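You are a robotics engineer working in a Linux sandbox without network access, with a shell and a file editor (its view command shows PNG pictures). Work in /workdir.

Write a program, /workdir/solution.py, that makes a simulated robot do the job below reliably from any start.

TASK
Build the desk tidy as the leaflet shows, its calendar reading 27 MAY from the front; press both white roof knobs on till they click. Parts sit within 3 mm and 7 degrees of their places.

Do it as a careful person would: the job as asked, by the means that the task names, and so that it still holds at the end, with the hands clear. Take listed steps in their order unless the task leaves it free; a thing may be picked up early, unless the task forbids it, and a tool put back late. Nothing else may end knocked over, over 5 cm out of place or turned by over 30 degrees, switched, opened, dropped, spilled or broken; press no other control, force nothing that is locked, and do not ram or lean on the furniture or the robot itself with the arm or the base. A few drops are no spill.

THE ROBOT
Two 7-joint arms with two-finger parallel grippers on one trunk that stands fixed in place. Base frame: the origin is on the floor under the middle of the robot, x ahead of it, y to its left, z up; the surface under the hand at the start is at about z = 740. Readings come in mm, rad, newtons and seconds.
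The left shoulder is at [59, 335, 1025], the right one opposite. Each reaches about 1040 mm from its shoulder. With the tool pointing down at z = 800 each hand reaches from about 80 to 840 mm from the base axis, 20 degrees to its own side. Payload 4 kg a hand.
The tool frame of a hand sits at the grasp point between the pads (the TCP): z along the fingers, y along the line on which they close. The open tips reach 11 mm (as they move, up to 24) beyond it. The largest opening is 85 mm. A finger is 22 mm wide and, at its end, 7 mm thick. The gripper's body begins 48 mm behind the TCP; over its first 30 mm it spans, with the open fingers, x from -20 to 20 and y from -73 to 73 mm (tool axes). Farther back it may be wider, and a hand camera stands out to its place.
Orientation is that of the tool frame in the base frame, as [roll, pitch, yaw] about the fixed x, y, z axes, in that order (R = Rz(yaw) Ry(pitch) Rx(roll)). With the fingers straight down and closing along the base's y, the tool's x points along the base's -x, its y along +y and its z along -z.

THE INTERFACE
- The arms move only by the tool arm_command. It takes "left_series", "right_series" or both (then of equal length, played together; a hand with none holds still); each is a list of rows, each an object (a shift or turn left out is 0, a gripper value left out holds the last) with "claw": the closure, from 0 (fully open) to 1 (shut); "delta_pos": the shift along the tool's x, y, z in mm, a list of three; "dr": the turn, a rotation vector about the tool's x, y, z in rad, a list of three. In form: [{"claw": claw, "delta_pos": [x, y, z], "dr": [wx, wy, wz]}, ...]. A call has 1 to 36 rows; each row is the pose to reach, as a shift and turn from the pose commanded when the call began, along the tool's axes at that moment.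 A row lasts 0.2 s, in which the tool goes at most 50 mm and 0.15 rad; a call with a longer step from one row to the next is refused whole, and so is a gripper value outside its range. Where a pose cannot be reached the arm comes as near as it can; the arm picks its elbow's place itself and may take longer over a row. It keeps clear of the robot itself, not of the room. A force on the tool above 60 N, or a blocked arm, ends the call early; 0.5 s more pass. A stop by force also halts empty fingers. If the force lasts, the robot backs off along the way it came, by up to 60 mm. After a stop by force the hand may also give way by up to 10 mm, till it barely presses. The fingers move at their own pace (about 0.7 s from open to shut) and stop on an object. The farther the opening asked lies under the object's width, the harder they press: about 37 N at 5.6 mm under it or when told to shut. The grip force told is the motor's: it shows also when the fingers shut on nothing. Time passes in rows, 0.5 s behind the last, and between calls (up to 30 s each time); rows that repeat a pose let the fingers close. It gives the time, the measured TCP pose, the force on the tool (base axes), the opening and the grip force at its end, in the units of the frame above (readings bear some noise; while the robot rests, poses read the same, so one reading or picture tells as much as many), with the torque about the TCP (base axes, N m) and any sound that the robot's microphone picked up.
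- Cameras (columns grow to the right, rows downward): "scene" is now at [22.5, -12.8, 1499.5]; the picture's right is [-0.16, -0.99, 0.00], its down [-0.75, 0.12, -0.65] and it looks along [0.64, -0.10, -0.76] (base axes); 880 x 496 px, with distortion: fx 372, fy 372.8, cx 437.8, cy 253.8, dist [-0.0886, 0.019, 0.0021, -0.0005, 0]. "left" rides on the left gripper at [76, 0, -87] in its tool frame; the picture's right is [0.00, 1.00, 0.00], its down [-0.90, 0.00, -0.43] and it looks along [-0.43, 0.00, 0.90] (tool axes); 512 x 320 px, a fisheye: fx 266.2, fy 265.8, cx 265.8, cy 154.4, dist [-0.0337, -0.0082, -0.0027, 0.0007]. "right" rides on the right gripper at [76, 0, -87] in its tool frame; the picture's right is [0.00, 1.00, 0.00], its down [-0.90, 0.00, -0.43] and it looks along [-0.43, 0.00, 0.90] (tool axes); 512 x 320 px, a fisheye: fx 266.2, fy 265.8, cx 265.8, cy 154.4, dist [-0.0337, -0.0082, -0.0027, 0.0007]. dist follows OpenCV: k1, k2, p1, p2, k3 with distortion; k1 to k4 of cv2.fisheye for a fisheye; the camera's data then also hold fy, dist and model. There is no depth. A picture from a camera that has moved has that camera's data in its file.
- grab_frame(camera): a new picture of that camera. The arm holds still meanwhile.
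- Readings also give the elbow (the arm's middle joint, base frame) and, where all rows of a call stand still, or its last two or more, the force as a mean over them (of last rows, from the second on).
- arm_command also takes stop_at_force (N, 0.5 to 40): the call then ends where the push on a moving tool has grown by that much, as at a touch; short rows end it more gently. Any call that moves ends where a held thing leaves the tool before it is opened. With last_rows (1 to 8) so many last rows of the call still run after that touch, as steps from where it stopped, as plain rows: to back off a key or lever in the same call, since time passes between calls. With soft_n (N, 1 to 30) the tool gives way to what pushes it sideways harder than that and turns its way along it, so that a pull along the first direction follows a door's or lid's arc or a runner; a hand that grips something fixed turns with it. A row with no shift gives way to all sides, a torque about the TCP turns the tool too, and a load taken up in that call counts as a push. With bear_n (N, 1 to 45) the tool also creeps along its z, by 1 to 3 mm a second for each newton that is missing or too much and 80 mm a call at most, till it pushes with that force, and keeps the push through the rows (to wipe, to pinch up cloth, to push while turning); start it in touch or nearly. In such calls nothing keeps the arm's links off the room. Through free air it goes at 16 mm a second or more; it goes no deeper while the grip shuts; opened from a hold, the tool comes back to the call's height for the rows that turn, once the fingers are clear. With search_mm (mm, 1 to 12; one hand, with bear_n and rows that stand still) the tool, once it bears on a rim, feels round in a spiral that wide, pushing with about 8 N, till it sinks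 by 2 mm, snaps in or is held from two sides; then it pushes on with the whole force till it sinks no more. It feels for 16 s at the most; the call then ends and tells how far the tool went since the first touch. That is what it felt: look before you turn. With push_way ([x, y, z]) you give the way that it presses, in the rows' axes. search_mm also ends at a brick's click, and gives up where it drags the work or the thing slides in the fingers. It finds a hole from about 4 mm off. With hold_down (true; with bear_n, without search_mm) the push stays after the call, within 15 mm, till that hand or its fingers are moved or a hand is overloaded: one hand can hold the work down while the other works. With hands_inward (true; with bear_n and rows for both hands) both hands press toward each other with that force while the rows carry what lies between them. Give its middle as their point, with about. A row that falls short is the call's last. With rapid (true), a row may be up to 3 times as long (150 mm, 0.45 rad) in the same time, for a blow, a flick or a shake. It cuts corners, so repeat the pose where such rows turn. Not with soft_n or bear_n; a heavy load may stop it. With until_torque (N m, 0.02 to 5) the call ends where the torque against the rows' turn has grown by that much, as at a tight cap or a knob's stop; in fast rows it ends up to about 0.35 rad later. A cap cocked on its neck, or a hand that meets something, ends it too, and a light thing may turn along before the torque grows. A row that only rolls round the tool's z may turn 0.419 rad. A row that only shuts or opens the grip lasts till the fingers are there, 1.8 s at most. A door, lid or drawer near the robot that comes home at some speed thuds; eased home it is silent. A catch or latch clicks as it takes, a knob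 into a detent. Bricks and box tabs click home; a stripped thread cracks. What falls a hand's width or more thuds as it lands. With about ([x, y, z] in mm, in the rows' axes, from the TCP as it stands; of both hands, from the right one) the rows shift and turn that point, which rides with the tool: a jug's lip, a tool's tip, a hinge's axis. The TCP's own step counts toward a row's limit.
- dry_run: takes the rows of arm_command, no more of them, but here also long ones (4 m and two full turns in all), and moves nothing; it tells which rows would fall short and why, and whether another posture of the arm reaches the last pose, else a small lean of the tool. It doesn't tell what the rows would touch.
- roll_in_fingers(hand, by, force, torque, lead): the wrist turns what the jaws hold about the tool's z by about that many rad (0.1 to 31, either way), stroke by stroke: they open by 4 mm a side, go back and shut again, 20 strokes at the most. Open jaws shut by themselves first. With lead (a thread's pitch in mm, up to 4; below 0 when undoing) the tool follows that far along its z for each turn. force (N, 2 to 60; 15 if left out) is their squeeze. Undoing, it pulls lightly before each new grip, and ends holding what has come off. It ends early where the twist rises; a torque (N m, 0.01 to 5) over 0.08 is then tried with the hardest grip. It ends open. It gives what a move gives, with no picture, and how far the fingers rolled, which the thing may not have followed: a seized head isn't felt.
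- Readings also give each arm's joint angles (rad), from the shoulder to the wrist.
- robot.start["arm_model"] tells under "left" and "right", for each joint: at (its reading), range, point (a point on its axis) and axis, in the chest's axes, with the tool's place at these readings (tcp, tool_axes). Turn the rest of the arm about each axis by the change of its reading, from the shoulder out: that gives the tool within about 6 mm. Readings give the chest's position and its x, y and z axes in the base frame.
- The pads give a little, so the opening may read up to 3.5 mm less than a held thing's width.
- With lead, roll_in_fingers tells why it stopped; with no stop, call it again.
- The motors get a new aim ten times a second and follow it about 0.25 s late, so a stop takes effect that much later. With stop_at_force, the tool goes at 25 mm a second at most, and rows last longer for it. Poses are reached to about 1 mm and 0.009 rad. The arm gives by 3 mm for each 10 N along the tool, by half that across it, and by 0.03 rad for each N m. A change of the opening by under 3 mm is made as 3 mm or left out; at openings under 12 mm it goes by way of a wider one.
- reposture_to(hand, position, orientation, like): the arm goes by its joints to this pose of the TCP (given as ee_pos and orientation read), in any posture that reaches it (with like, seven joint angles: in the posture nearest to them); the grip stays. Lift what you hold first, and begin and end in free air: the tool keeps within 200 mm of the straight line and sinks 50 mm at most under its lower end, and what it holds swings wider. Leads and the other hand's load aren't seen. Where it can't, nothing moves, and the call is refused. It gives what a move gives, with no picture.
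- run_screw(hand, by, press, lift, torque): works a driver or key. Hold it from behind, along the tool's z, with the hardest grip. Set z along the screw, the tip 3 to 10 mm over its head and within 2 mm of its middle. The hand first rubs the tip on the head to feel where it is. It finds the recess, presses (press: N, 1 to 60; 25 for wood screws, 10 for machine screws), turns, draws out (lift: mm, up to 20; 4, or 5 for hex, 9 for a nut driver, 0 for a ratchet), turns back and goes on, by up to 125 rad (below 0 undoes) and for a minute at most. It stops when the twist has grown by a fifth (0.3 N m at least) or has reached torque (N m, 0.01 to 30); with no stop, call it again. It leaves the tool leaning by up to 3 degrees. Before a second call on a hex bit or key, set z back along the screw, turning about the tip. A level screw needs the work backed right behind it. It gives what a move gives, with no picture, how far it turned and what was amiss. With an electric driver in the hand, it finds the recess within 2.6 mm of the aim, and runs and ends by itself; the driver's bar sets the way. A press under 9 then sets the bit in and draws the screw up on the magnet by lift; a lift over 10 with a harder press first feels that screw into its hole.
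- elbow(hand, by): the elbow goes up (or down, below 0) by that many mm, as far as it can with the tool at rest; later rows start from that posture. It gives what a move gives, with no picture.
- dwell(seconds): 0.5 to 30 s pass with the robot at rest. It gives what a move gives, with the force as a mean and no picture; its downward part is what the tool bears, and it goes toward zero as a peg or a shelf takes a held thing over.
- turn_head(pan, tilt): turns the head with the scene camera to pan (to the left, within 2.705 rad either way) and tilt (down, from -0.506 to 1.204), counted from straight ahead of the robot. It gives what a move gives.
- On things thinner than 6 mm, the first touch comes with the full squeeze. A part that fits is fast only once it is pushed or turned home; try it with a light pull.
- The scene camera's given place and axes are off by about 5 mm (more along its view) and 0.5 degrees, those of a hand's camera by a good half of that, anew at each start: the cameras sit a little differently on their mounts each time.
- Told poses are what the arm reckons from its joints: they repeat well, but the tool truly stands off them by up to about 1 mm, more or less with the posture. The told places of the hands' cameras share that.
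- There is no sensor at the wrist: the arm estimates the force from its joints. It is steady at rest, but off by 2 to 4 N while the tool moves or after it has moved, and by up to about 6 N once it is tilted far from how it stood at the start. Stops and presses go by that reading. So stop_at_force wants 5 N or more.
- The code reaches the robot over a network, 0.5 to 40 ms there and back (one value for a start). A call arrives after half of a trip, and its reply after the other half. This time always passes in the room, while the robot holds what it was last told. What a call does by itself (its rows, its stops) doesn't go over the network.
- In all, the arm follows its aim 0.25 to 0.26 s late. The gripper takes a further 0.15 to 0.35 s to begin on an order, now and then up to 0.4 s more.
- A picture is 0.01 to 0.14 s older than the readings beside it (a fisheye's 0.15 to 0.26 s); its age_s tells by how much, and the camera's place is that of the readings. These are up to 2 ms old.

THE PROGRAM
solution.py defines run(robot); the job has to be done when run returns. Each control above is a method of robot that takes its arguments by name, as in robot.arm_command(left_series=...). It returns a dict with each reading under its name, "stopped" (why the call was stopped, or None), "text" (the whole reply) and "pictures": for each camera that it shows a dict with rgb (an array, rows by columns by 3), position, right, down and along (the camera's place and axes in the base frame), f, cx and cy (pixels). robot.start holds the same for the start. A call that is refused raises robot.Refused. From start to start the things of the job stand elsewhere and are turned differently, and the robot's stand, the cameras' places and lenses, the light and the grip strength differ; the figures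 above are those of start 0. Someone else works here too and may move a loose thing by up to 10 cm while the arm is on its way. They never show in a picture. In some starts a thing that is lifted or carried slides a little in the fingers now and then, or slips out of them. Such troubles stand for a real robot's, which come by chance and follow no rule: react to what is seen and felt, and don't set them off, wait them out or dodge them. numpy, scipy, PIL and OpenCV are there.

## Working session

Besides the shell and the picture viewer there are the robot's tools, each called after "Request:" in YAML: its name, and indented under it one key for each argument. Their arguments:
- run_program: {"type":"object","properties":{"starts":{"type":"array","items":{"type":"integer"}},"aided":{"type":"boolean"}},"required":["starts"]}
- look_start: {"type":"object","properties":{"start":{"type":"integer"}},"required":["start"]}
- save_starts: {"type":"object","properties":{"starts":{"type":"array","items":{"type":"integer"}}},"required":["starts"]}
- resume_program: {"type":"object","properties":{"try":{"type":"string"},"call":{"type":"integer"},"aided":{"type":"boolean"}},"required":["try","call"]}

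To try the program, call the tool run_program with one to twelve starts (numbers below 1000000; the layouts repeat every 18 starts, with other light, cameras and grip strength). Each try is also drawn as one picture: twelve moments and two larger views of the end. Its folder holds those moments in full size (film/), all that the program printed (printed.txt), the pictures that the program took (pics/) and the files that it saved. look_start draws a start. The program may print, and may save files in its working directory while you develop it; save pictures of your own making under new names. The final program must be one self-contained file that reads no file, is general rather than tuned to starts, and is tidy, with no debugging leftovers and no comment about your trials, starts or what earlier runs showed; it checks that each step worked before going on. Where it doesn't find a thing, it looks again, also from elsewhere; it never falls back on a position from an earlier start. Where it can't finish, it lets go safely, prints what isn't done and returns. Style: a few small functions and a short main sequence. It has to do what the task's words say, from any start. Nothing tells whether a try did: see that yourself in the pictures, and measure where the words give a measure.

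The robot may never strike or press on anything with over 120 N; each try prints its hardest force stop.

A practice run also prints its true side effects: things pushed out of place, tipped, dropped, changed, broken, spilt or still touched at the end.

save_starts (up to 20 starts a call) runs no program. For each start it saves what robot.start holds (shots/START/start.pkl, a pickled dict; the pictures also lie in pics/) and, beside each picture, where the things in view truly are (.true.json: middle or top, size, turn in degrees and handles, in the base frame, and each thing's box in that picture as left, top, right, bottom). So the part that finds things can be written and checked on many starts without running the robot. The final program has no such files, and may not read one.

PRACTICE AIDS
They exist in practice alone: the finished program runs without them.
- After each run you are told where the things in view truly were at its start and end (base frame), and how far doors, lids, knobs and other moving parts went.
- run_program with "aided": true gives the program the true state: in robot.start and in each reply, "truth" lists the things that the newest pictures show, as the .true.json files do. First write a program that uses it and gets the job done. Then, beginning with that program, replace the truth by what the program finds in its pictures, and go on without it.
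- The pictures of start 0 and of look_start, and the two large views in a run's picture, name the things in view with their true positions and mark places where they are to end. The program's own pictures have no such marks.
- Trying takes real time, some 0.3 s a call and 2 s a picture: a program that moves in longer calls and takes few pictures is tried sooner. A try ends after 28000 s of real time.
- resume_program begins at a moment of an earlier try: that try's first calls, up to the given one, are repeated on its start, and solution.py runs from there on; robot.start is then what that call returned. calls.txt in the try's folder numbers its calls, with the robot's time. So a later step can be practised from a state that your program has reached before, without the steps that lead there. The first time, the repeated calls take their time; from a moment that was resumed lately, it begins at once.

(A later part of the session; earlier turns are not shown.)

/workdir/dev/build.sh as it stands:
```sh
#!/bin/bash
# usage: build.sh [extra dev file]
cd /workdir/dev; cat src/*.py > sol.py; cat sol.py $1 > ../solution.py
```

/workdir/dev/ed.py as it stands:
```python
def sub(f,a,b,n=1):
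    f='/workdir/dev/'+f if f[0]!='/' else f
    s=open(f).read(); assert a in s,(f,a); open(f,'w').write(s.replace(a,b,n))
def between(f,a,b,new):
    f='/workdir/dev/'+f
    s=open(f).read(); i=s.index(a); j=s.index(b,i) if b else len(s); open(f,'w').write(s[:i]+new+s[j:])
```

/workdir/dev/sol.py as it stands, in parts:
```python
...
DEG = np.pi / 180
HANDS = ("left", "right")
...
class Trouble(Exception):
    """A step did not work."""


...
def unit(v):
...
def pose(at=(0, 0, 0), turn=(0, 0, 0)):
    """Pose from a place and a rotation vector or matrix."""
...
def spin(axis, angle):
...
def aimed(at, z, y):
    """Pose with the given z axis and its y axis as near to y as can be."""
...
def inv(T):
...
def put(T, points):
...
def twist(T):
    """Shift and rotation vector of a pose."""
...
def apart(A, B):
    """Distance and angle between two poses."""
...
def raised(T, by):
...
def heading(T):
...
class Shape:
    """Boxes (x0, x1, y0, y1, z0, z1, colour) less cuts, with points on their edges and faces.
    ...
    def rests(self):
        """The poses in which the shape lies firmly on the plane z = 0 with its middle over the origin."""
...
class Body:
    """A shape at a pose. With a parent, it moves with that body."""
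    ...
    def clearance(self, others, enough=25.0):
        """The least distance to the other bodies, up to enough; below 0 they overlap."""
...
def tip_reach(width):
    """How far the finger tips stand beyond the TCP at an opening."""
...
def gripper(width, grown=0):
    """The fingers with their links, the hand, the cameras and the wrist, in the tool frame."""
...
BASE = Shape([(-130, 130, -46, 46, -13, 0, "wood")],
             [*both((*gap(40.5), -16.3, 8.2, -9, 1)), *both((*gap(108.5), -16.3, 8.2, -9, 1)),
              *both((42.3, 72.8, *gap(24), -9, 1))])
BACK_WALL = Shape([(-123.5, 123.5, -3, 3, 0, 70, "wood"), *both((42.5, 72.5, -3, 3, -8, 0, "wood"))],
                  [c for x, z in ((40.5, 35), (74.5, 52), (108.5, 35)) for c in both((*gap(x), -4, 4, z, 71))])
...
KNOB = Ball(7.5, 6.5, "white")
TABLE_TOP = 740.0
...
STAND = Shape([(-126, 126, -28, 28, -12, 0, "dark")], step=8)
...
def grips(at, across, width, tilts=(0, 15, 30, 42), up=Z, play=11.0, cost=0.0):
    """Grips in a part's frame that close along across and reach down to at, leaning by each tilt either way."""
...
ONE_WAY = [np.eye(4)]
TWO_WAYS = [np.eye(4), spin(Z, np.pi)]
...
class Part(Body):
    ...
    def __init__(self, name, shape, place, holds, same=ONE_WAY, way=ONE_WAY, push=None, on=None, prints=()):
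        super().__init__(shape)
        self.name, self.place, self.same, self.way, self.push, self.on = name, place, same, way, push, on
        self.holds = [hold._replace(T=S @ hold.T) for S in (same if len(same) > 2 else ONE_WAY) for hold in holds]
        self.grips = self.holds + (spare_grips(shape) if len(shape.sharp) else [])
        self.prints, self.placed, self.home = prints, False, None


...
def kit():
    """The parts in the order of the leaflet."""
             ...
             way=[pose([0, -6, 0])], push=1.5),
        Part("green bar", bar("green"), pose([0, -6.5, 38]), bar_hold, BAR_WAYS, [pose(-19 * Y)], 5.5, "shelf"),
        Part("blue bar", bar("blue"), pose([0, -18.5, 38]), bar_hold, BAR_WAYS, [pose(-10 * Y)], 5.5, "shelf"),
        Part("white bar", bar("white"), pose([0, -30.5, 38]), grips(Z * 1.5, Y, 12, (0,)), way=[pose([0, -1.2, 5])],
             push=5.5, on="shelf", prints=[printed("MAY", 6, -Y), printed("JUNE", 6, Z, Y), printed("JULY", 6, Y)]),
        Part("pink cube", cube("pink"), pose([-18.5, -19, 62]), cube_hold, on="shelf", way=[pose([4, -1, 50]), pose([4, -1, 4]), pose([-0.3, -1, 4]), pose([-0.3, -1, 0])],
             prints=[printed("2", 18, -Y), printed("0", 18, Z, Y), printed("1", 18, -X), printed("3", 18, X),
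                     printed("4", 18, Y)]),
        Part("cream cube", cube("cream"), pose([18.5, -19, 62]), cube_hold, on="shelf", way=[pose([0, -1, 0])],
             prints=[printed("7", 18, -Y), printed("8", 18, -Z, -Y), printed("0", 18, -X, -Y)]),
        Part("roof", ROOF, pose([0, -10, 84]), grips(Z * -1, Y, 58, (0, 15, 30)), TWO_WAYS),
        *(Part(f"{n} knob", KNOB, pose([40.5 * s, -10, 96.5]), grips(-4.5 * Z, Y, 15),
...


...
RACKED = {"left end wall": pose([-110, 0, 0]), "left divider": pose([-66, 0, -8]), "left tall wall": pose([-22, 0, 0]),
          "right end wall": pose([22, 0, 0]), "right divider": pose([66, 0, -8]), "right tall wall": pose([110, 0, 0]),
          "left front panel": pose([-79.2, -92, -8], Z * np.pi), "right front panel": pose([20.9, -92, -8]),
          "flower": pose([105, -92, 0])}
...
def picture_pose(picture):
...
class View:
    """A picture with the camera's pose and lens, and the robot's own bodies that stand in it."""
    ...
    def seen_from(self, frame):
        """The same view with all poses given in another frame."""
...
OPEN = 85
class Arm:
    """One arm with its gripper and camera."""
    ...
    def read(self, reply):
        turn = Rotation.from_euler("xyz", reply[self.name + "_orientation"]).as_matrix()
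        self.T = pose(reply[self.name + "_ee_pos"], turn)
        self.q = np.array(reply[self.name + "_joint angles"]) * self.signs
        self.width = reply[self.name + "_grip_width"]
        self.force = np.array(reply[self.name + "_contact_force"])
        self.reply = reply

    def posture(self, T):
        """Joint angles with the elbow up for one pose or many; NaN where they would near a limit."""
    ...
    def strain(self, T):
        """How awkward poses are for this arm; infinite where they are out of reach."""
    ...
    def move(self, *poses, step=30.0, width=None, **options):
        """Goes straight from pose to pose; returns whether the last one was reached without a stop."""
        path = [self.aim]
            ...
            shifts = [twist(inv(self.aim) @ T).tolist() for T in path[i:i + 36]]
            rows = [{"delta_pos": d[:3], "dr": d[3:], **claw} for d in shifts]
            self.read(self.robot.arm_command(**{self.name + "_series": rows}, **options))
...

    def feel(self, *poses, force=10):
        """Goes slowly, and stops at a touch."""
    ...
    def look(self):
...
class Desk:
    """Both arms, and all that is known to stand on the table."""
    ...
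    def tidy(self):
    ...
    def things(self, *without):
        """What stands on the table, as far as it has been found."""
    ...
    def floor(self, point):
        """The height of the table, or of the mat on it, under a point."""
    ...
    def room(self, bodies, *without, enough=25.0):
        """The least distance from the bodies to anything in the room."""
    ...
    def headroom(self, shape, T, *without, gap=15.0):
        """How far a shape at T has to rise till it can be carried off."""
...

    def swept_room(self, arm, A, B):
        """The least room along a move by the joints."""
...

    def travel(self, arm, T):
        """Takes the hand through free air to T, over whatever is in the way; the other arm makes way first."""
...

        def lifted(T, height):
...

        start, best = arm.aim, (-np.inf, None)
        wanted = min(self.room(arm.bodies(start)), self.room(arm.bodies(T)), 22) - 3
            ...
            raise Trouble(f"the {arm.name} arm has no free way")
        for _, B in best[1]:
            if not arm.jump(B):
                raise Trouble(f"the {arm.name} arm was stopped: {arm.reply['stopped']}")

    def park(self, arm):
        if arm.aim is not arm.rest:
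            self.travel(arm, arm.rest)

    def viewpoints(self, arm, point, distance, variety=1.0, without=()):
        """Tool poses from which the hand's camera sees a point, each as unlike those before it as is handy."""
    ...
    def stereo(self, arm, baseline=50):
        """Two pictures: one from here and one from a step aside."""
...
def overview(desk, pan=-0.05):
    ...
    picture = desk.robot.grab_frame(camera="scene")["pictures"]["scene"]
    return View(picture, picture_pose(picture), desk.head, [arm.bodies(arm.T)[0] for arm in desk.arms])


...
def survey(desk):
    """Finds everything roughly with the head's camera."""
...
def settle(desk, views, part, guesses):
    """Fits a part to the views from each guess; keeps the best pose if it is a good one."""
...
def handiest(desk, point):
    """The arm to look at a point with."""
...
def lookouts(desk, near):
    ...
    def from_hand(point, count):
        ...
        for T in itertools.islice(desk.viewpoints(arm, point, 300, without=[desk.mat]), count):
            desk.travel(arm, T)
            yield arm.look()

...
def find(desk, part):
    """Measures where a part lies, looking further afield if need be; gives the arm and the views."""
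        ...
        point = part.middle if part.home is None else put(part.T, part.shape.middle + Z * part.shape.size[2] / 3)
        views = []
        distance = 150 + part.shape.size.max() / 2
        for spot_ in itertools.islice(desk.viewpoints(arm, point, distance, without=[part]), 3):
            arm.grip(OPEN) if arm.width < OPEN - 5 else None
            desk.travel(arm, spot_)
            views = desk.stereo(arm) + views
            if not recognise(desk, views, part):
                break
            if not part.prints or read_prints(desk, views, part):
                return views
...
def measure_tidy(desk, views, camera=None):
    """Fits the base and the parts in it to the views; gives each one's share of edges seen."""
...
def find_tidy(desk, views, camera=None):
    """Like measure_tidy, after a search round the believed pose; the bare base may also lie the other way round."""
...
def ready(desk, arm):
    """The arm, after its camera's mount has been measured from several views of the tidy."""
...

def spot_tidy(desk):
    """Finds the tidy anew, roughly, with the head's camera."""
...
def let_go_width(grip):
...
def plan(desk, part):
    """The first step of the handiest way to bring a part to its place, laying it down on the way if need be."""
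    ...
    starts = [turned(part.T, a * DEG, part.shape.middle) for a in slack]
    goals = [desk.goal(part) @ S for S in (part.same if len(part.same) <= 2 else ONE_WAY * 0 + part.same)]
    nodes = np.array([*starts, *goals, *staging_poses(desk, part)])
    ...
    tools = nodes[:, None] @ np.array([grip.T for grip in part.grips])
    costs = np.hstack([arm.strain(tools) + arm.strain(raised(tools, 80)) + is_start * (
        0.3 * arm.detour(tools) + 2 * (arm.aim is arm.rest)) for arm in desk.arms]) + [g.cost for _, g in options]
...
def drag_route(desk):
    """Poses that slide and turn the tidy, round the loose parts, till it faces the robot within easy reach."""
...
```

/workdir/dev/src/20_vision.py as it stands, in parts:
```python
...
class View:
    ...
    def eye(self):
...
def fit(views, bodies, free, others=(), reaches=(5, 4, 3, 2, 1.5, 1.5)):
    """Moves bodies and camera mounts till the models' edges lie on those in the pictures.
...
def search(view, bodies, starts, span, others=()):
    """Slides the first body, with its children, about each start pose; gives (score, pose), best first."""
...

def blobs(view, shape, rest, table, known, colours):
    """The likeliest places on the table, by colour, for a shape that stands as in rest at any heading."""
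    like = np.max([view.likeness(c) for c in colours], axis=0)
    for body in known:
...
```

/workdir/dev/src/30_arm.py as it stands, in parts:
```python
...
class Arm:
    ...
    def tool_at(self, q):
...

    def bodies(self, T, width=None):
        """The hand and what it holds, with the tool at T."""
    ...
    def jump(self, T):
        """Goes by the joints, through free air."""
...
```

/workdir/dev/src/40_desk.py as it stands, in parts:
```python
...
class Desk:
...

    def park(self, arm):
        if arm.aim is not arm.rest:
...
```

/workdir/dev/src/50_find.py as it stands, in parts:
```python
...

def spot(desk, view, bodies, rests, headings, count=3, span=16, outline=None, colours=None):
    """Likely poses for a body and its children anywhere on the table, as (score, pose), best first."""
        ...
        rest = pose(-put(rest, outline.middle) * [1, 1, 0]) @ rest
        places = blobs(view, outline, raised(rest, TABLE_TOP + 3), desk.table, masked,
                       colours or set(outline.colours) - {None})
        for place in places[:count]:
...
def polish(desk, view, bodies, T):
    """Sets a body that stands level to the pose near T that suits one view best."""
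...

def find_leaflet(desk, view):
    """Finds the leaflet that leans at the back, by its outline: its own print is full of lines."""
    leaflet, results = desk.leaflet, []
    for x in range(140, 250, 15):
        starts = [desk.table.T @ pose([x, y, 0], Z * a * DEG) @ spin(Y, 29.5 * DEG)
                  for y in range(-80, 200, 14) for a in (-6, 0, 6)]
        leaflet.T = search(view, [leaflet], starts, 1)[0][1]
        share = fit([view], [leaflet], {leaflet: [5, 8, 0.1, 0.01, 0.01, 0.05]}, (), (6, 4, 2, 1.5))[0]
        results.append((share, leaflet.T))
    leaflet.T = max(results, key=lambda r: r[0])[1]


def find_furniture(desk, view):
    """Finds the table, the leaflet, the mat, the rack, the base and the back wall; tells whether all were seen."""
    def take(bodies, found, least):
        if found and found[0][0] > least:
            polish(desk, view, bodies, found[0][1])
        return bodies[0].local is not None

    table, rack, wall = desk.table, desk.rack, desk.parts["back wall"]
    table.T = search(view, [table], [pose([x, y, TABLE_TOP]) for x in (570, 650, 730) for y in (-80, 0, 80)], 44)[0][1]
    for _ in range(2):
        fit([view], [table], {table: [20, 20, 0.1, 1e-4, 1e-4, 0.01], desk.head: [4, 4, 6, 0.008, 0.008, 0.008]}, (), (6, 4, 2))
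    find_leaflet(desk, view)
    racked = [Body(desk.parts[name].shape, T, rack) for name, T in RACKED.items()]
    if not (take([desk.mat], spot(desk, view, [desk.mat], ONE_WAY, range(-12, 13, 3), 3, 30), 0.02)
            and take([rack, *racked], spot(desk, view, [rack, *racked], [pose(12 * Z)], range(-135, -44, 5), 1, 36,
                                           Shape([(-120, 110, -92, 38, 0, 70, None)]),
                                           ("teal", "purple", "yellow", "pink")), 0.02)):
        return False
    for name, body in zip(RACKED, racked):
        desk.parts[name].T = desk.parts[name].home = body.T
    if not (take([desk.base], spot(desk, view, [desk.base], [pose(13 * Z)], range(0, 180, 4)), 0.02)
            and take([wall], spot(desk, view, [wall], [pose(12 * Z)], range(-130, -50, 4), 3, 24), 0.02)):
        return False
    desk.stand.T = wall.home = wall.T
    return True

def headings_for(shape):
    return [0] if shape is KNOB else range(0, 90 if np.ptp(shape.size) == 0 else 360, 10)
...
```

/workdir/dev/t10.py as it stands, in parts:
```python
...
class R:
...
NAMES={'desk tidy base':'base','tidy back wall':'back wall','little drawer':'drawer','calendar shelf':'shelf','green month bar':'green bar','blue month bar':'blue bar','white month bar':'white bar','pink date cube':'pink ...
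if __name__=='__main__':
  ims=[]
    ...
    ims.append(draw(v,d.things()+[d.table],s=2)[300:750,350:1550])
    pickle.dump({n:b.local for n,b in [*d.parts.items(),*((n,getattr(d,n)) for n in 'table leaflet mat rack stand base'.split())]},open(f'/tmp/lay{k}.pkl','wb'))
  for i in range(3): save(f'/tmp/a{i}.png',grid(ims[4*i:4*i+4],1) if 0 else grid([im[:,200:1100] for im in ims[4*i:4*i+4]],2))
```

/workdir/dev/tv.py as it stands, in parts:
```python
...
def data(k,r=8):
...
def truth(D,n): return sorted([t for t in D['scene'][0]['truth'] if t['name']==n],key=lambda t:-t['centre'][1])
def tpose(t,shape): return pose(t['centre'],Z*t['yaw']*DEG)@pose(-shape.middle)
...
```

View /tmp/a.png

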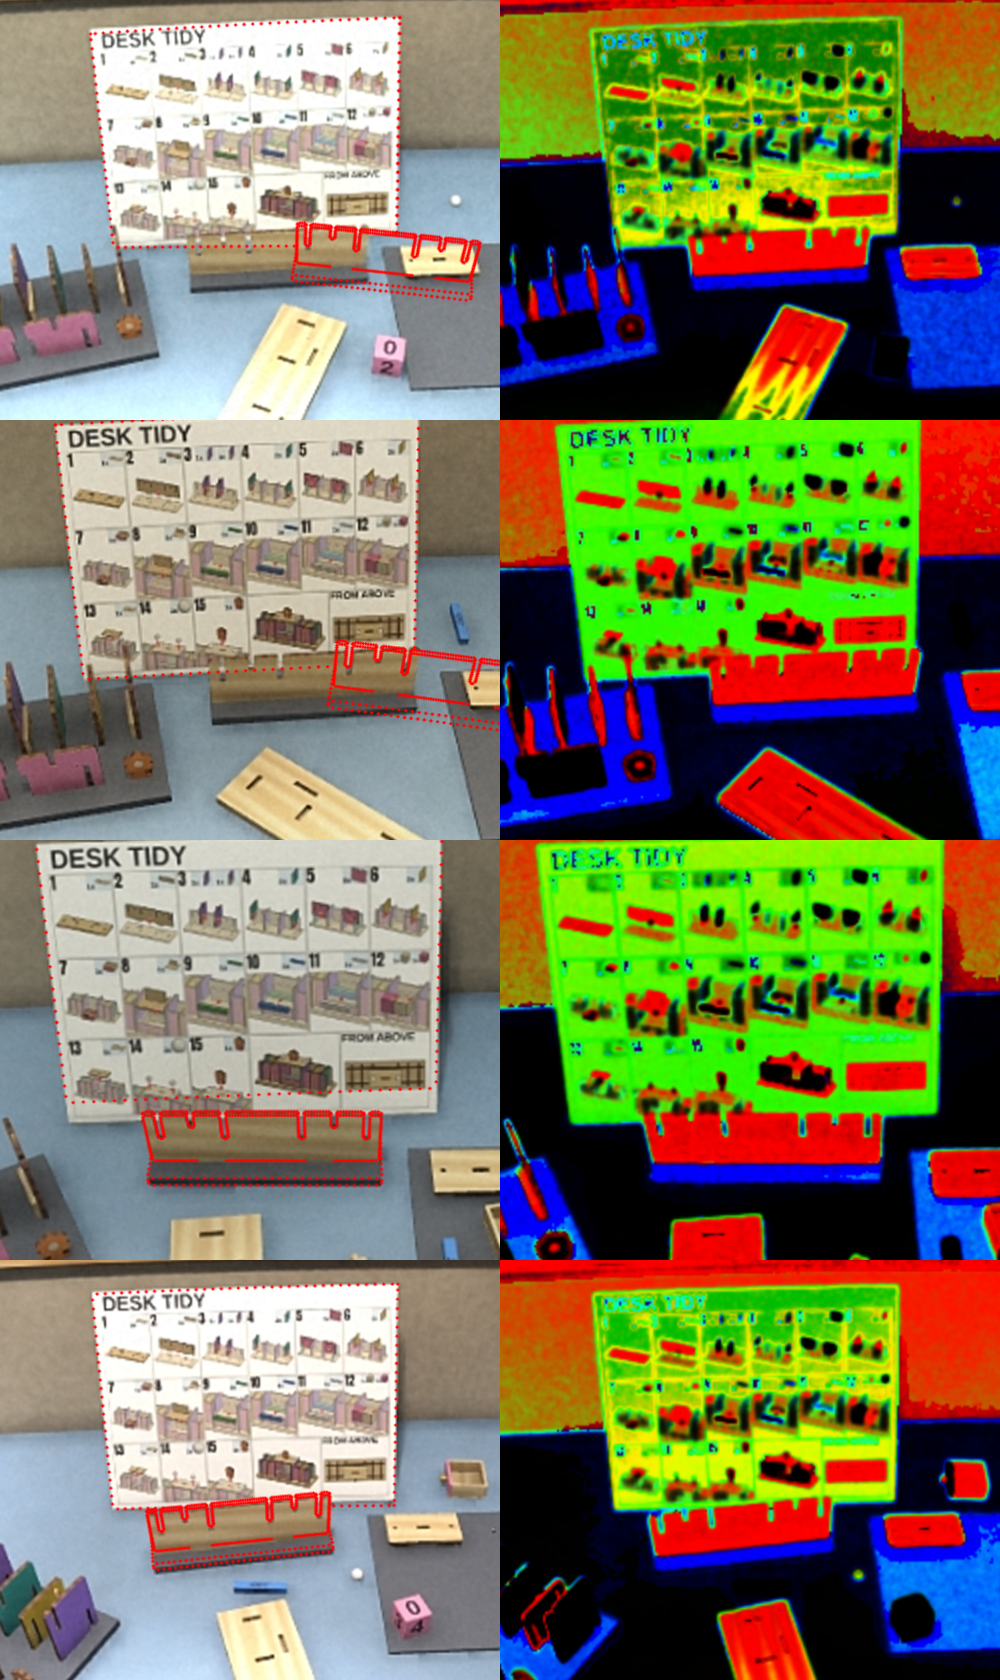

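```bash
cd /workdir/dev; python3 - <<'EOF'
from ed import *
between('src/50_find.py','def find_leaflet','def headings_for','''def find_leaflet(desk, view):
    """Finds the leaflet that leans at the back, in a copy of the view that is rid of the fine print."""
    plain, leaflet, results = copy.copy(view), desk.leaflet, []
    plain.rgb = cv2.morphologyEx(view.rgb, cv2.MORPH_CLOSE, np.ones((13, 13)))
    plain.logs, plain.maps, others = np.log(plain.rgb + 4), {}, desk.things(leaflet)
    for x, y in itertools.product((160, 200), (-30, 50, 130)):
        starts = [desk.table.T @ pose([x, y, 0], Z * a * DEG) @ spin(Y, 29.5 * DEG) for a in range(-9, 10, 3)]
        leaflet.T = search(plain, [leaflet], starts, 40, others)[0][1]
        share = fit([plain], [leaflet], {leaflet: [8, 8, 0.1, 0.003, 0.01, 0.05]}, others, (6, 4, 2, 1.5))[0]
        results.append((share, leaflet.T))
    leaflet.T = max(results, key=lambda r: r[0])[1]


def find_furniture(desk, view):
    """Finds the table, the mat, the rack, the base, the back wall and the leaflet; tells whether all were seen."""
    table, rack, wall = desk.table, desk.rack, desk.parts["back wall"]
    table.T = search(view, [table], [pose([x, y, TABLE_TOP]) for x in (570, 650, 730) for y in (-80, 0, 80)], 44)[0][1]
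    fit([view], [table], {table: [20, 20, 0.1, 1e-4, 1e-4, 0.01], desk.head: [4, 4, 6, 0.008, 0.008, 0.008]})
    racked = [Body(desk.parts[name].shape, T, rack) for name, T in RACKED.items()]
    load = Shape([(-120, 110, -92, 38, 0, 70, colour) for colour in ("teal", "purple", "yellow", "pink")])
    for bodies, height, headings, outline in (([desk.mat], 0, range(-12, 13, 3), None),
                                              ([rack, *racked], 12, range(-135, -44, 5), load),
                                              ([desk.base], 13, range(0, 180, 4), None),
                                              ([wall, Body(STAND, np.eye(4), wall)], 12, range(-130, -50, 4), None)):
        found = spot(desk, view, bodies, [pose(Z * height)], headings, 2, 30, outline)
        if not found or found[0][0] < 0.03:
            return False
        polish(desk, view, bodies, found[0][1])
        for name, body in zip(RACKED, racked * (bodies[0] is rack)):
            desk.parts[name].T = desk.parts[name].home = body.T
    desk.stand.T = wall.home = wall.T
    find_leaflet(desk, view)
    return True


''')
sub('src/50_find.py','outline=None, colours=None):','outline=None):')
sub('src/50_find.py','''desk.table, masked,
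                       colours or set(outline.colours) - {None})''','desk.table, masked)')
sub('src/20_vision.py','table, known, colours):','table, known):')
sub('src/20_vision.py','for c in colours], axis=0)','for c in set(shape.colours) - {None}], axis=0)')
EOF
./build.sh; python3 t10.py
```

```text
0 True [685. -36.] [0. 2. 5.] leaf [188.  19.] 1 rack [2. 3.] base 3,0; back 5,-0; draw 3,-1; shel 2,-1; gree 1,-0; blue 13,0; whit 5,-1; pink 3,-3; [[799.0, -282.0], [615.0, -447.0], [542.0, -435.0], [942.0, -338.0]] 23s
1 True [581. -26.] [ 1. -3. -7.] leaf [181. 101.] 0 rack [ 6. 11.] base 10,0; back 10,0; draw 8,-0; shel 7,0; gree 8,-0; blue 9,0; whit 10,-1; pink 7,-1; [[700.0, -274.0], [517.0, -439.0], [500.0, -501.0], [610.0, -436.0]] 20s
2 True [678. -30.] [-0. -3. -7.] leaf [196. -17.] -2 rack [-1.  6.] base 4,-0; back 4,0; draw 5,-0; shel 4,0; gree 4,-0; blue 5,-0; whit 4,0; pink 4,-3; [[792.0, -277.0], [610.0, -443.0], [705.0, -538.0], [872.0, -403.0]] 20s
3 True [632.  69.] [ 1. -3. -7.] leaf [182.  94.] -4 rack [7. 6.] base 8,-0; back 9,0; draw 8,-1; shel 4,-0; gree 4,0; blue 6,-1; whit 4,-0; pink 5,-1; [[762.0, -173.0], [572.0, -332.0], [446.0, -146.0], [446.0, 18.0]] 19s
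4 True [686.  13.] [0. 0. 0.] leaf [201.  -5.] 0 rack [ 1. -2.] base 5,-0; back 5,-0; draw 4,-1; shel 11,1; gree 6,-1; blue 8,-5; whit 6,1; pink 7,2; [[798.0, -235.0], [615.0, -400.0], [520.0, -407.0], [814.0, -114.0]] 16s
5 True [ 631. -101.] [-0. -2. -4.] leaf [185.  79.] 0 rack [ 5. -9.] base 13,-0; back 13,0; draw 20,0; shel 21,-0; gree 17,0; blue 17,0; whit 21,-2; pink 16,1; [[753.0, -345.0], [571.0, -511.0], [547.0, -407.0], [713.0, -438.0]] 20s
6 True [729.  19.] [-0. -1. -3.] leaf [209.  -2.] 0 rack [3. 5.] base 4,-0; back 4,0; draw 2,1; shel 3,0; gree 2,1; blue 3,1; whit 2,-0; pink 3,1; [[848.0, -227.0], [666.0, -393.0], [580.0, -305.0], [767.0, -122.0]] 16s
7 True [585.  65.] [-0. -3. -8.] leaf [193.   1.] 0 rack [3. 4.] base 5,-0; back 7,0; draw 7,-0; shel 5,-0; gree 7,-0; blue 6,-0; whit 14,2; pink 8,-2; [[667.0, -185.0], [481.0, -348.0], [538.0, -363.0], [795.0, -361.0]] 17s
8 True [636.  68.] [-0. -3. -8.] leaf [164. 124.] 0 rack [4. 8.] base 5,0; back 9,0; draw 6,-1; shel 5,-0; gree 7,1; blue 5,0; whit 8,-4; pink 6,1; [[751.0, -175.0], [569.0, -343.0], [819.0, -70.0], [875.0, -314.0]] 18s
9 True [574.  13.] [-0. -2. -6.] leaf [203.  14.] 2 rack [-5. -1.] base 3,0; back 3,-0; draw 4,1; shel 3,0; gree 7,0; blue 6,-0; whit 4,0; pink 4,-3; [[692.0, -232.0], [511.0, -399.0], [444.0, -272.0], [330.0, -176.0]] 17s
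11 True [630. -36.] [-0.  1.  4.] leaf [199.  -0.] 0 rack [-3.  4.] base 4,-0; back 2,-0; draw 2,-1; shel 7,-1; gree 3,0; blue 3,1; whit 1,0; pink 3,1; [[759.0, -258.0], [574.0, -422.0], [597.0, -190.0], [519.0, -130.0]] 17s
```

```bash
cd /workdir/dev; cat > src/70_job.py <<'EOF'
# ---------------------------------------------------------------- handling

def hand_room(desk, T, gap):
    """How far the hand has to rise from T to be free of everything, open or shut."""
    return max(desk.headroom(gripper(width), T, gap=gap) for width in (0, 40, OPEN))


def take_hold(desk, arm, T, opening, width):
    """Comes down round a part and shuts the fingers; tells whether they hold something that wide."""
    above = raised(T, max(arm.aim[2, 3] - T[2, 3], 0))
    arm.move(above, above, width=opening)
    if arm.move(T, step=5, stop_at_force=10):
        arm.grip(0)
        NOTE("grip", width, arm.width)
        if max(width - 4, 1) < arm.width < width + 2:
            return True
    NOTE("missed", arm.reply["stopped"], arm.T[2, 3] - T[2, 3])
    arm.grip(opening)
    arm.move(above)
    return False


def pick_up(desk, part):
    """Finds a part, grips it and lifts it; gives the planned step."""
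    views = find(desk, part)
    step = plan(desk, part)
    arm, T, before = ready(desk, step.arm), step.take @ step.grip.T, part.T
    desk.travel(arm, raised(T, hand_room(desk, T, 15)), OPEN)
    if not settle(desk, [arm.look(), *views], part, [part.T]):
        raise Mishap("it is no longer where it was")
    T, rise = part.T @ inv(before) @ T, desk.lift(part)
    if not take_hold(desk, arm, T, step.opening, step.grip.width):
        raise Mishap("the fingers missed it")
    miss = twist(inv(arm.T) @ T) * [1, 0, 1, 0, 1, 0]
    part.parent, part.local, part.placed, arm.held = arm, pose(miss[:3], miss[3:]) @ inv(step.grip.T), False, part
    arm.move(raised(T, 12), step=6) and arm.move(raised(T, rise), step=20)
    check_hold(arm, step)
    return step


def check_hold(arm, step):
    if not max(step.grip.width - 4, 1) < arm.width < step.grip.width + 2:
        raise Mishap("it slipped out of the fingers")


def measure_held(arm, views):
    """Fits the held part's pose in the fingers, which leave it free only along their pads."""
    part, pads = arm.held, Body(None, pose(15 * Z))
    model = Body(part.shape, inv(pads.T) @ part.local, pads)
    turns = [1e-4] * 3 if part.shape is KNOB else [0.004, 0.03, 0.004]
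    views = [view.seen_from(view.told @ inv(arm.mount)) for view in views]
    share = fit(views, [model], {pads: [1.5, 0.3, 1.5, *turns]}, (), (6, 4, 3, 2, 1.5, 1.5))[0]
    NOTE("held", share, twist(pose(-15 * Z) @ pads.T) / [1, 1, 1, DEG, DEG, DEG])
    part.local = model.T


def let_go(desk, arm, width):
    """Opens the fingers and takes the hand up and away."""
    arm.move(arm.T)
    part, T = arm.held, arm.T @ arm.held.local
    arm.grip(width)
    part.parent, part.local, arm.held = None, T, None
    arm.move(raised(arm.aim, hand_room(desk, arm.aim, 12)), step=15)


def lay_down(desk, part, step):
    """Lays the held part on the table, to be gripped anew."""
    arm = step.arm
    desk.travel(arm, raised(step.leave @ inv(part.local), desk.headroom(part.shape, step.leave) + 20))
    check_hold(arm, step)
    measure_held(arm, [arm.look()])
    T = step.leave @ inv(part.local)
    arm.move(raised(T, 6), step=10) and arm.feel(raised(T, -0.5))
    let_go(desk, arm, min(step.grip.width + 16, OPEN))
    part.T, part.home = raised(step.leave, TABLE_TOP - put(step.leave, part.shape.frame)[:, 2].min()), None


FEELERS = [(0, 0)] + [(r * np.cos(a), r * np.sin(a)) for r, n in ((0.8, 4), (1.3, 8), (2.2, 10))
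                      for a in np.arange(n) * 2 * np.pi / n]


def lower(desk, arm, part):
    """Leads the held part along its way into its place; where it meets a rim, tries a little to the side."""
    goal, end = desk.goal(part), part.way[-1]
    for x, y in FEELERS:
        frame = goal @ pose([x, y, 0])
        height = (inv(goal) @ part.T)[2, 3] + 2.5
        way = [W for W in part.way if W[2, 3] < height] or [end]
        over = pose([*way[0][:2, 3], height], way[0][:3, :3])
        arm.move(raised(arm.aim, 2.5), frame @ over @ inv(part.local), step=5)
        arm.feel(*(frame @ W @ inv(part.local) for W in [*way, raised(end, 0 if end[2, 3] else -2)]))
        left = (inv(goal) @ part.T)[2, 3] - end[2, 3]
        NOTE("lower", (x, y), left, arm.force, arm.reply["stopped"])
        if left < (9 if part.shape is KNOB else 1.5):
            return
    raise Mishap("it does not go in")


def press_on(desk, arm, part):
    """Presses the held knob down its peg."""
    arm.feel(raised(desk.goal(part), -12) @ inv(part.local), force=30)
    NOTE("press", (inv(desk.goal(part)) @ part.T)[2, 3], arm.force, arm.reply["text"][:300])


def set_in(desk, part, step):
    """Brings the held part over its place, measures both, and sets it in."""
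    arm = step.arm
    part.local = part.local @ inv(step.leave) @ desk.goal(part)

    def over(height):
        return raised(desk.goal(part) @ part.way[0] @ inv(part.local), height)

    mouth = desk.headroom(part.shape, desk.goal(part) @ part.way[0], gap=3.5)
    desk.travel(arm, over(mouth + 30))
    check_hold(arm, step)
    views = desk.stereo(arm)
    if np.mean(measure_tidy(desk, views)) < 0.5 and not find_tidy(desk, views):
        raise Mishap("the tidy is no longer where it was")
    measure_held(arm, views)
    arm.move(over(mouth + 30), over(mouth + 2), step=15)
    views.append(arm.look())
    measure_tidy(desk, views)
    measure_held(arm, views[-1:])
    check_hold(arm, step)
    lower(desk, arm, part)
    if part.shape is KNOB:
        press_on(desk, arm, part)
    let_go(desk, arm, let_go_width(step.grip))
    part.parent, part.placed = desk.base, True
    part.T = desk.goal(part) @ pose(part.way[-1][:3, 3] * [1, 1, 0])
    if part.push and part.way[-1][1, 3] < -2:
        push_home(desk, arm, part)


def push_home(desk, arm, part):
    """Pushes a part to the back with the shut fingers."""
    goal = desk.goal(part)
    short = min((inv(goal) @ part.T)[1, 3], 0)
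    tips = np.array([0, part.shape.lo[1] - 6.7, part.shape.lo[2] + part.push + tip_reach(0)])
    start, end = (goal @ aimed(tips + Y * y, -Z, Y * np.sign(arm.aim[:3, 1] @ goal[:3, 1])) for y in (short - 6, 0.6))
    above = raised(start, hand_room(desk, start, 10))
    arm.move(above, above, width=0)
    arm.move(start, step=5, stop_at_force=10) and arm.feel(end, force=8)
    NOTE("push", (inv(end) @ arm.T)[:3, 3], arm.reply["stopped"])
    arm.move(pose(-5 * goal[:3, 1]) @ arm.aim, above, step=15)
    part.T = goal


def examine(desk, arm, parts):
    """Looks at the tidy from two places and measures the given parts in it afresh; gives their shares."""
    point = np.mean([part.middle for part in parts], axis=0)
    for T in itertools.islice(desk.viewpoints(arm, point, 210, without=desk.tidy()), 1):
        desk.travel(arm, T, OPEN)
    views = desk.stereo(arm)
    measure_tidy(desk, views)
    others = desk.things(*parts)
    free = {part: [1.5, 1.5, 1.5, *[1e-4 if part.shape is KNOB else 0.02] * 3] for part in parts}
    return fit(views, parts, free, others)


def sits_well(desk, arm, part):
    share = examine(desk, arm, [part])[0]
    off = twist(inv(desk.base.T @ part.place) @ part.T)
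    NOTE("SITS", part.name, share, off / [1, 1, 1, DEG, DEG, DEG])
    return share > 0.35 and np.linalg.norm(off[:3]) < 2.8 and np.linalg.norm(off[3:]) < 5 * DEG


def recover(desk, part):
    """After a mishap: whatever a hand still holds is laid on the table, else the hand just comes up."""
    for arm in desk.arms:
        if arm.held:
            if arm.width > 1:
                raise Trouble(f"the {part.name} is stuck in the hand")
            T = part.T
            part.parent, part.home, arm.held = None, None, None
            part.local = pose([*T[:2, 3], desk.floor(T[:3, 3])]) @ part.shape.rests[0]
            arm.grip(OPEN)


def install(desk, part):
    """Puts one part in its place and sees that it sits there."""
    for _ in range(10):
        try:
            step = pick_up(desk, part)
            if not step.final:
                lay_down(desk, part, step)
                continue
            set_in(desk, part, step)
            if sits_well(desk, step.arm, part):
                return
            NOTE("BAD", part.name)
            return
        except Mishap as why:
            print(f"{part.name}: {why}; trying again")
            recover(desk, part)
    raise Trouble(f"the {part.name} would not go in its place")


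def bring_round(desk):
    """Slides the tidy by its back wall till it faces the robot, where both hands reach all of it."""
    wall = desk.parts["back wall"]
    for _ in range(4):
        route = np.array(drag_route(desk))
        if len(route) < 6:
            return
        options = []
        for arm, grip in itertools.product(desk.arms, wall.holds):
            tools = route @ wall.place @ grip.T
            smooth = np.abs(np.diff(arm.posture(tools), axis=0)).max(1) < 0.7
            tools = tools[:np.argmin(np.r_[smooth, False]) + 1]
            cost = arm.strain(tools).mean() + arm.strain(raised(tools[[0, -1]], 50)).sum() + grip.cost
            if desk.room([Body(gripper(22), T) for T in tools[::3]], *desk.tidy()) > 3:
                options.append((cost + 3 * (arm.aim is arm.rest) - 2 * len(tools), arm, grip, tools))
        cost, arm, grip, tools = min(options, key=lambda o: o[0], default=[np.inf] * 4)
        if cost == np.inf:
            return
        NOTE("dragging", arm.name, len(tools), len(route), cost)
        desk.travel(ready(desk, arm), raised(tools[0], 40))
        if take_hold(desk, arm, tools[0], 26, grip.width):
            arm.move(*tools, step=10)
            desk.base.T = route[np.argmin([np.dot(apart(T, arm.T), [1, 70]) for T in tools])]
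            arm.grip(26)
            arm.move(raised(arm.aim, 40))
        wall.local = wall.place
        sits_well(desk, arm, wall)


def run(robot):
    desk = Desk(robot)
    try:
        survey(desk)
        ready(desk, handiest(desk, desk.base.middle))
        for part in desk.parts.values():
            install(desk, part)
            if part.shape is BACK_WALL:
                bring_round(desk)
    except (Trouble, robot.Refused) as why:
        print("Stopped:", why)
        print("Not done:", ", ".join(part.name for part in desk.parts.values() if not part.placed))
    for arm in desk.arms:
        desk.park(arm)
EOF
python3 - <<'EOF'
from ed import *
sub('src/00_head.py','''    """A step did not work."""
''','''    """The job cannot go on."""


class Mishap(Trouble):
    """A step went wrong in a way that another go may mend."""
''')
sub('src/40_desk.py','''    def travel(self, arm, T):''','''    def travel(self, arm, T, width=None):''')
sub('src/40_desk.py','''        start, best = arm.aim''','''        if width is not None and abs(arm.width - width) > 3:
            arm.grip(width)
        start, best = arm.aim''')
sub('src/40_desk.py','''raise Trouble(f"the {arm.name} arm was stopped''','''raise Mishap(f"the {arm.name} arm was stopped''')
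sub('src/40_desk.py','''        for _, B in best[1]:
''','''        NOTE("travel", arm.name, len(best[1]), best[0], wanted) if best[0] < wanted else None
        for _, B in best[1]:
''')
sub('src/40_desk.py','''    def swept_room(''','''    def lift(self, part):
        """How far a part is to be lifted to be over its neighbours."""
        near = [body for body in self.things(part, self.leaflet) if part.clearance([body], 45) < 45]
        top = max([TABLE_TOP, *(put(body.T, body.shape.corners)[:, 2].max() for body in near)])
        return max(top - put(part.T, part.shape.corners)[:, 2].min() + 15, 35)

    def swept_room(''')
sub('src/40_desk.py','''            self.travel(arm, arm.rest)
''','''            self.travel(arm, arm.rest)
            arm.aim = arm.rest
''')
sub('src/50_find.py','''            arm.grip(OPEN) if arm.width < OPEN - 5 else None
            desk.travel(arm, spot_)''','''            desk.travel(arm, spot_, OPEN)''')
sub('src/50_find.py','''            desk.travel(arm, T)
            yield arm.look()''','''            desk.travel(arm, T, OPEN)
            yield arm.look()''')
sub('src/50_find.py','''        views = []
        for T in sorted(itertools.islice(places, 5), key=lambda T: arm.posture(T)[6]):
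            desk.travel(arm, T)
            views.append(arm.look())
        arm.calibrated = len(views) > 2 and find_tidy(desk, views, arm.camera)
        if not arm.calibrated:
            arm.camera.local = np.eye(4)
            spot_tidy(desk)
''','''        views, rough = [], desk.base.middle
        for T in sorted(itertools.islice(places, 5), key=lambda T: arm.posture(T)[6]):
            desk.travel(arm, T, OPEN)
            views.append(arm.look())
        arm.calibrated = len(views) > 2 and find_tidy(desk, views, arm.camera)
        NOTE("mount", arm.name, len(views), twist(arm.camera.T) / [1, 1, 1, DEG, DEG, DEG], desk.base.middle - rough)
        if not arm.calibrated:
            arm.camera.local = np.eye(4)
            spot_tidy(desk)
        elif len(desk.tidy()) == 1 and sum(a.calibrated for a in desk.arms) == 1:
            correct_survey(desk, (desk.base.middle - rough) * [1, 1, 0])
''')
sub('src/50_find.py','''def spot_tidy(''','''def correct_survey(desk, shift):
    """Shifts all that only the head's camera has seen by the error that it made on the base."""
    if np.linalg.norm(shift) < 25:
        desk.head.local = desk.head.local @ pose(shift @ desk.head_turn)
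        for body in [desk.table, *desk.things(desk.base)]:
            body.T = pose(shift) @ body.T


def spot_tidy(''')
sub('src/50_find.py','''    return View(picture, picture_pose(picture), desk.head,''','''    desk.head_turn = picture_pose(picture)[:3, :3]
    return View(picture, picture_pose(picture), desk.head,''')
sub('src/60_plan.py','''(part.same if len(part.same) <= 2 else ONE_WAY * 0 + part.same)''','part.same')
sub('src/60_plan.py','''    costs = np.hstack([arm.strain(tools) + arm.strain(raised(tools, 80)) + is_start''','''    lifted = tools.copy()
    lifted[..., 2, 3] += np.where(is_start, desk.lift(part), 60)
    costs = np.hstack([arm.strain(tools) + arm.strain(lifted) + is_start''')
sub('src/17_parts.py','''        self.holds = [hold._replace(T=S @ hold.T) for S in (same if len(same) > 2 else ONE_WAY) for hold in holds]
''','''        self.holds = [hold._replace(T=S @ hold.T) for S in (same if len(same) > 2 else ONE_WAY) for hold in holds]
''')
EOF
cat > tail.py <<'EOF'


import pickle, time, traceback
np.set_printoptions(precision=2, suppress=True, linewidth=220)
_L = {}


def _fmt(w):
    return "%.2f" % w if isinstance(w, (float, np.floating)) else "(%s)" % ",".join(map(_fmt, w)) if isinstance(w, tuple) else str(w)


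def NOTE(*words):
    print("%d@%.0f" % (len(_L["rec"]), _L.get("t", 0)), *map(_fmt, words), file=_L["f"], flush=True)


class _Rec:
    def __init__(self, robot):
        self.r, self.start, self.Refused = robot, robot.start, robot.Refused

    def __getattr__(self, name):
        def call(**kw):
            try:
                out = getattr(self.r, name)(**kw)
            except self.Refused as e:
                _L["rec"].append((name, kw, str(e)))
                NOTE("REFUSED", name, e)
                raise
            _L["t"] = out.get("time_s", _L.get("t", 0))
            keep = dict(out)
            keep["pictures"] = {k: dict(p, rgb=cv2.imencode(".png", p["rgb"])[1].tobytes()) for k, p in out.get("pictures", {}).items()}
            _L["rec"].append((name, kw, keep))
            extra = [k for k in out if "sound" in k or "heard" in k]
            if extra:
                NOTE("SOUND", [out[k] for k in extra])
            if out.get("stopped") and "stop_at_force" not in kw:
                NOTE("STOPPED", name, out["stopped"])
            return out
        return call


_run, _install = run, install


def install(desk, part):
    NOTE("=====", part.name)
    _install(desk, part)
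    if part.name == STOP_AFTER:
        raise Trouble("dev stop")


STOP_AFTER = None


def run(robot):
    _L.update(f=open("log.txt", "w"), rec=[])
    t0 = time.time()
    try:
        _run(_Rec(robot))
    except Exception:
        NOTE("CRASH", traceback.format_exc())
        print(traceback.format_exc()[-300:])
    finally:
        NOTE("END real", time.time() - t0)
        pickle.dump((robot.start, _L["rec"]), open("rec.pkl", "wb"))
EOF
cat > mock.py <<'EOF'
# kinematic mock: perfect vision, checks planning and travel
from t10 import *
import sol, traceback
class Refused(Exception): pass
class M:
    Refused=Refused
    def __init__(s,k):
        s.start=R(k).start; s.st=dict(s.start); s.t=0; s.n=0; s.desk=None
    def setT(s,h,T):
        s.st[h+'_ee_pos']=T[:3,3]; s.st[h+'_orientation']=Rotation.from_matrix(T[:3,:3]).as_euler('xyz'); a=s.desk.arms[HANDS.index(h)]; q=a.posture(T)
        if np.isnan(q).any(): print('   UNREACHABLE',h,T[:3,3].round(),[f.name for f in traceback.extract_stack()[-6:-2]])
        else: s.st[h+'_joint angles']=q*a.signs
    def out(s): s.n+=1; return dict(s.st,stopped=None,text='')
    def reposture_to(s,hand,position,orientation,like):
        s.t+=.8+abs(np.array(like)-s.st[hand+'_joint angles']).max()/.32
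        s.setT(hand,pose(position,Rotation.from_euler('xyz',orientation).as_matrix())); return s.out()
    def arm_command(s,**kw):
        h=[h for h in HANDS if h+'_series' in kw][0]; rows=kw[h+'_series']; a=s.desk.arms[HANDS.index(h)]; s.t+=.5+.2*len(rows)
        s.setT(h,a.aim@pose(rows[-1]['delta_pos'],rows[-1]['dr']))
        if 'claw' in rows[-1]: s.st[h+'_grip_width']=85*(1-rows[-1]['claw']) or W[0]; s.t+=.7
        return s.out()
    def dwell(s,seconds): s.t+=seconds; return s.out()
W=[0]
def go(k,lay,verbose):
    m=M(k); d=Desk(m); m.desk=d
    sol.NOTE=lambda *w: print('  ',*[('%.1f'%x if isinstance(x,float) else x) for x in w]) if w[0] in verbose and (w[0]!='plan' or w[3]>1 or w[4]>6) else None
    for a in d.arms: d.park(a); a.calibrated=True
    for n,T in lay.items(): (d.parts[n] if n in d.parts else getattr(d,n)).local=T
    for n in [*RACKED,'back wall']: d.parts[n].home=d.parts[n].T
    Arm.look=lambda s: (m.dwell(.5),None)[1]
    sol.recognise=sol.settle=sol.read_prints=lambda *a: True
    sol.measure_tidy=lambda *a:[1]; sol.measure_held=lambda *a:None; sol.fit=lambda *a:[1]
    th=sol.take_hold
    def t(desk,arm,T,o,w): W[0]=w; r=th(desk,arm,T,o,w); W[0]=0; return r
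    sol.take_hold=t
    try:
        for p in d.parts.values():
            t0=time.time(); install(d,p)
            if p.shape is BACK_WALL: bring_round(d)
            if 'time' in verbose: print('  ',p.name,'sim %.0f cpu %.1f'%(m.t,time.time()-t0))
        print(k,'OK sim %.0f calls %d'%(m.t,m.n))
    except Trouble as e: print(k,'FAIL',p.name,e)
    sol.take_hold=th
def layout(k):
    L=pickle.load(open(f'/tmp/lay{k}.pkl','rb')); D=data(k); K={p.name:p for p in kit()}
    for n,m in NAMES.items():
        t=truth(D,n)
        if t: L[m]=tpose(t[0],BASE if m=='base' else K[m].shape)
    c=L['cream cube']; L['cream cube']=pose(c[:3,3],Z*(-np.pi/2+(heading(c)+np.pi/4)%(np.pi/2)-np.pi/4))@spin(X,-np.pi/2)
    L['roof'][2,3]=753
    return L
if __name__=='__main__':
    for k in map(int,sys.argv[2:]): go(k,layout(k),sys.argv[1].split(','))
EOF
./build.sh; time python3 mock.py plan,drag,dragging,travel,time 0
```

```text
Traceback (most recent call last):
  File "/workdir/dev/mock.py", line 53, in <module>
    for k in map(int,sys.argv[2:]): go(k,layout(k),sys.argv[1].split(','))
                                    ~~^^^^^^^^^^^^^^^^^^^^^^^^^^^^^^^^^^^^
  File "/workdir/dev/mock.py", line 27, in go
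    for a in d.arms: d.park(a); a.calibrated=True
                     ~~~~~~^^^
  File "/workdir/dev/sol.py", line 945, in park
    self.travel(arm, arm.rest)
    ~~~~~~~~~~~^^^^^^^^^^^^^^^
  File "/workdir/dev/sol.py", line 937, in travel
    raise Trouble(f"the {arm.name} arm has no free way")
sol.Trouble: the left arm has no free way

real	0m1.213s
user	0m1.267s
sys	0m0.055s
```

```bash
cd /workdir/dev; python3 - <<'EOF'
from ed import *
between('src/40_desk.py','    def swept_room(','    def park(','''    def swept_room(self, arm, start, end):
        """The least room along a move by the joints."""
        if np.isnan(start + end).any():
            return -np.inf
        count = int(np.abs(end - start) @ [25, 25, 10, 20, 12, 12, 6]) + 3
        return min(self.room(arm.bodies(arm.tool_at(q))) for q in np.linspace(start, end, count))

    def travel(self, arm, T, width=None):
        """Takes the hand through free air to T, over whatever is in the way; the other arm makes way first."""
        for other in self.arms:
            if other is not arm and T is not arm.rest:
                self.park(other)
        if width is not None and abs(arm.width - width) > 3:
            arm.grip(width)
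        wanted, best = min(self.room(arm.bodies(arm.aim)), self.room(arm.bodies(T)), 22) - 4, (-np.inf, [])
        for height in (0, 860, 910, 960, 1010, 1070):
            route = [arm.lifted(U, height) for U in (arm.aim, T) if U[2, 3] < height] + [T]
            joints = [arm.q, *map(arm.posture, route)]
            room = min(self.swept_room(arm, *leg) for leg in zip(joints, joints[1:]))
            best = max(best, (room, route), key=lambda b: b[0])
            if room >= wanted:
                break
        NOTE("travel", arm.name, len(best[1]), best[0], wanted) if best[0] < wanted else None
        if best[0] < min(wanted, 5):
            raise Trouble(f"the {arm.name} arm has no free way")
        for U in best[1]:
            if not arm.jump(U):
                raise Mishap(f"the {arm.name} arm was stopped: {arm.reply['stopped']}")

''')
sub('src/30_arm.py','''    def bodies(self''','''    def lifted(self, T, height):
        """The pose raised to a height, and shifted toward the shoulder or away if it must be."""
        inward = unit((self.shoulder - T[:3, 3]) * [1, 1, 0])
        tries = [pose(inward * d + Z * (height - T[2, 3])) @ T for d in (0, 30, -30, 60, -60, 100, 150)]
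        return next((U for U in tries if self.strain(U) < np.inf), T)

    def bodies(self''')
EOF
./build.sh; time python3 mock.py plan,drag,dragging,travel,time 0
```

```text
0 FAIL back wall there is no way to grip and place the back wall
real	0m1.363s
user	0m1.473s
sys	0m0.073s
```

```bash
cd /workdir/dev; cat > t14.py <<'EOF'
from t10 import *
def th(k):
    d={}
    for f in glob.glob(f'/workdir/shots/{k}/pics/*.true.json'):
        for t in json.load(open(f))['things']: d[t['name']]=t
    return d
for k in range(18):
    d=Desk(R(k)); t=th(k); W=tpose(t['tidy back wall'],BACK_WALL); B=tpose(t['desk tidy base'],BASE); out=[]
    for lean in (0,2,3.5,6):
        best=(np.inf,)
        for a in d.arms:
            for x in (0,20,-20,57,-57):
              for tl in (0,15,30,40,50,58):
                for g in grips([x,0,52],Y,6,(tl,)):
                    T=W@spin(X,lean*DEG)@g.T
                    if T[2,0]<-0.6: continue
                    G=min(a.strain(np.array([(U:=B@pose(24*Y)@S@g.T),raised(U,50)])).sum() for S in TWO_WAYS)
                    c=a.strain(np.array([T,raised(T,30)])).sum()+G+g.cost+abs(x)/30
                    best=min(best,(round(float(c),1),a.name[0],x,tl,round(float(a.posture(T)[3]),2)))
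        out.append(best)
    print(k,t['tidy back wall']['centre'][:2],out)
EOF
python3 t14.py
```

```text
0 [788.0, -48.0] [(11.2, 'l', 0, 50, 0.21), (6.7, 'r', 0, 40, 0.26), (4.1, 'r', 0, 30, 0.32), (2.4, 'r', 0, 30, 0.52)]
1 [668.0, -60.0] [(0.4, 'r', 0, 0, 0.83), (0.4, 'r', 0, 0, 0.91), (0.4, 'r', 0, 0, 0.97), (0.4, 'l', 0, 0, 0.64)]
2 [790.0, 13.0] [(7.7, 'r', 0, 50, 0.18), (5.6, 'r', 0, 40, 0.25), (4.4, 'r', 0, 40, 0.39), (2.8, 'l', 0, 30, 0.44)]
3 [716.0, 79.0] [(0.7, 'l', 0, 15, 0.69), (0.5, 'l', 0, 0, 0.64), (0.5, 'l', 0, 0, 0.72), (0.5, 'l', 0, 0, 0.84)]
4 [786.0, 60.0] [(1.8, 'l', 0, 30, 0.58), (1.5, 'l', 0, 30, 0.68), (1.5, 'l', 0, 30, 0.75), (1.1, 'l', 0, 15, 0.57)]
5 [740.0, -86.0] [(1.3, 'r', 0, 15, 0.54), (0.6, 'r', 0, 15, 0.66), (0.6, 'r', 0, 15, 0.74), (0.3, 'r', 0, 0, 0.69)]
6 [822.0, 31.0] [(10.8, 'l', -57, 50, 0.24), (7.8, 'l', -57, 40, 0.33), (6.1, 'l', 0, 40, 0.27), (4.2, 'l', -20, 30, 0.4)]
7 [687.0, 47.0] [(0.4, 'l', 0, 0, 0.65), (0.4, 'l', 0, 0, 0.75), (0.4, 'l', 0, 0, 0.82), (0.4, 'l', 0, 0, 0.92)]
8 [728.0, 64.0] [(0.8, 'l', 0, 15, 0.65), (0.8, 'l', 0, 15, 0.75), (0.8, 'l', 0, 15, 0.82), (0.5, 'l', 0, 0, 0.7)]
9 [662.0, -5.0] [(0.4, 'r', 0, 0, 0.68), (0.4, 'l', 0, 0, 0.74), (0.4, 'l', 0, 0, 0.81), (0.4, 'l', 0, 0, 0.91)]
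10 [666.0, -59.0] [(0.5, 'r', 0, 0, 0.84), (0.5, 'r', 0, 0, 0.92), (0.5, 'r', 0, 0, 0.98), (0.5, 'r', 0, 0, 1.08)]
11 [725.0, -15.0] [(1.3, 'l', 0, 30, 0.66), (0.7, 'r', 0, 15, 0.64), (0.7, 'r', 0, 15, 0.72), (0.7, 'l', 0, 15, 0.74)]
12 [809.0, 41.0] [(9.0, 'l', 0, 50, 0.51), (8.3, 'l', 0, 50, 0.61), (8.4, 'l', 0, 50, 0.67), (3.9, 'l', -57, 15, 0.5)]
13 [763.0, 77.0] [(2.1, 'l', 0, 30, 0.53), (1.4, 'l', 0, 30, 0.64), (1.3, 'l', 0, 15, 0.56), (0.7, 'l', 0, 15, 0.7)]
14 [690.0, 98.0] [(0.4, 'l', 0, 0, 0.78), (0.4, 'l', 0, 0, 0.87), (0.4, 'l', 0, 0, 0.93), (0.4, 'l', 0, 0, 1.03)]
15 [758.0, -19.0] [(3.2, 'l', 0, 30, 0.58), (2.9, 'l', 0, 30, 0.68), (2.6, 'l', -20, 15, 0.49), (1.4, 'l', 0, 15, 0.54)]
16 [792.0, 80.0] [(4.6, 'l', -20, 30, 0.31), (2.8, 'l', 0, 30, 0.43), (1.9, 'l', 0, 30, 0.54), (1.3, 'l', 0, 30, 0.67)]
17 [783.0, 0.0] [(7.0, 'l', -57, 30, 0.35), (5.0, 'l', 0, 30, 0.31), (3.9, 'l', 0, 30, 0.44), (2.6, 'l', 0, 30, 0.6)]
```

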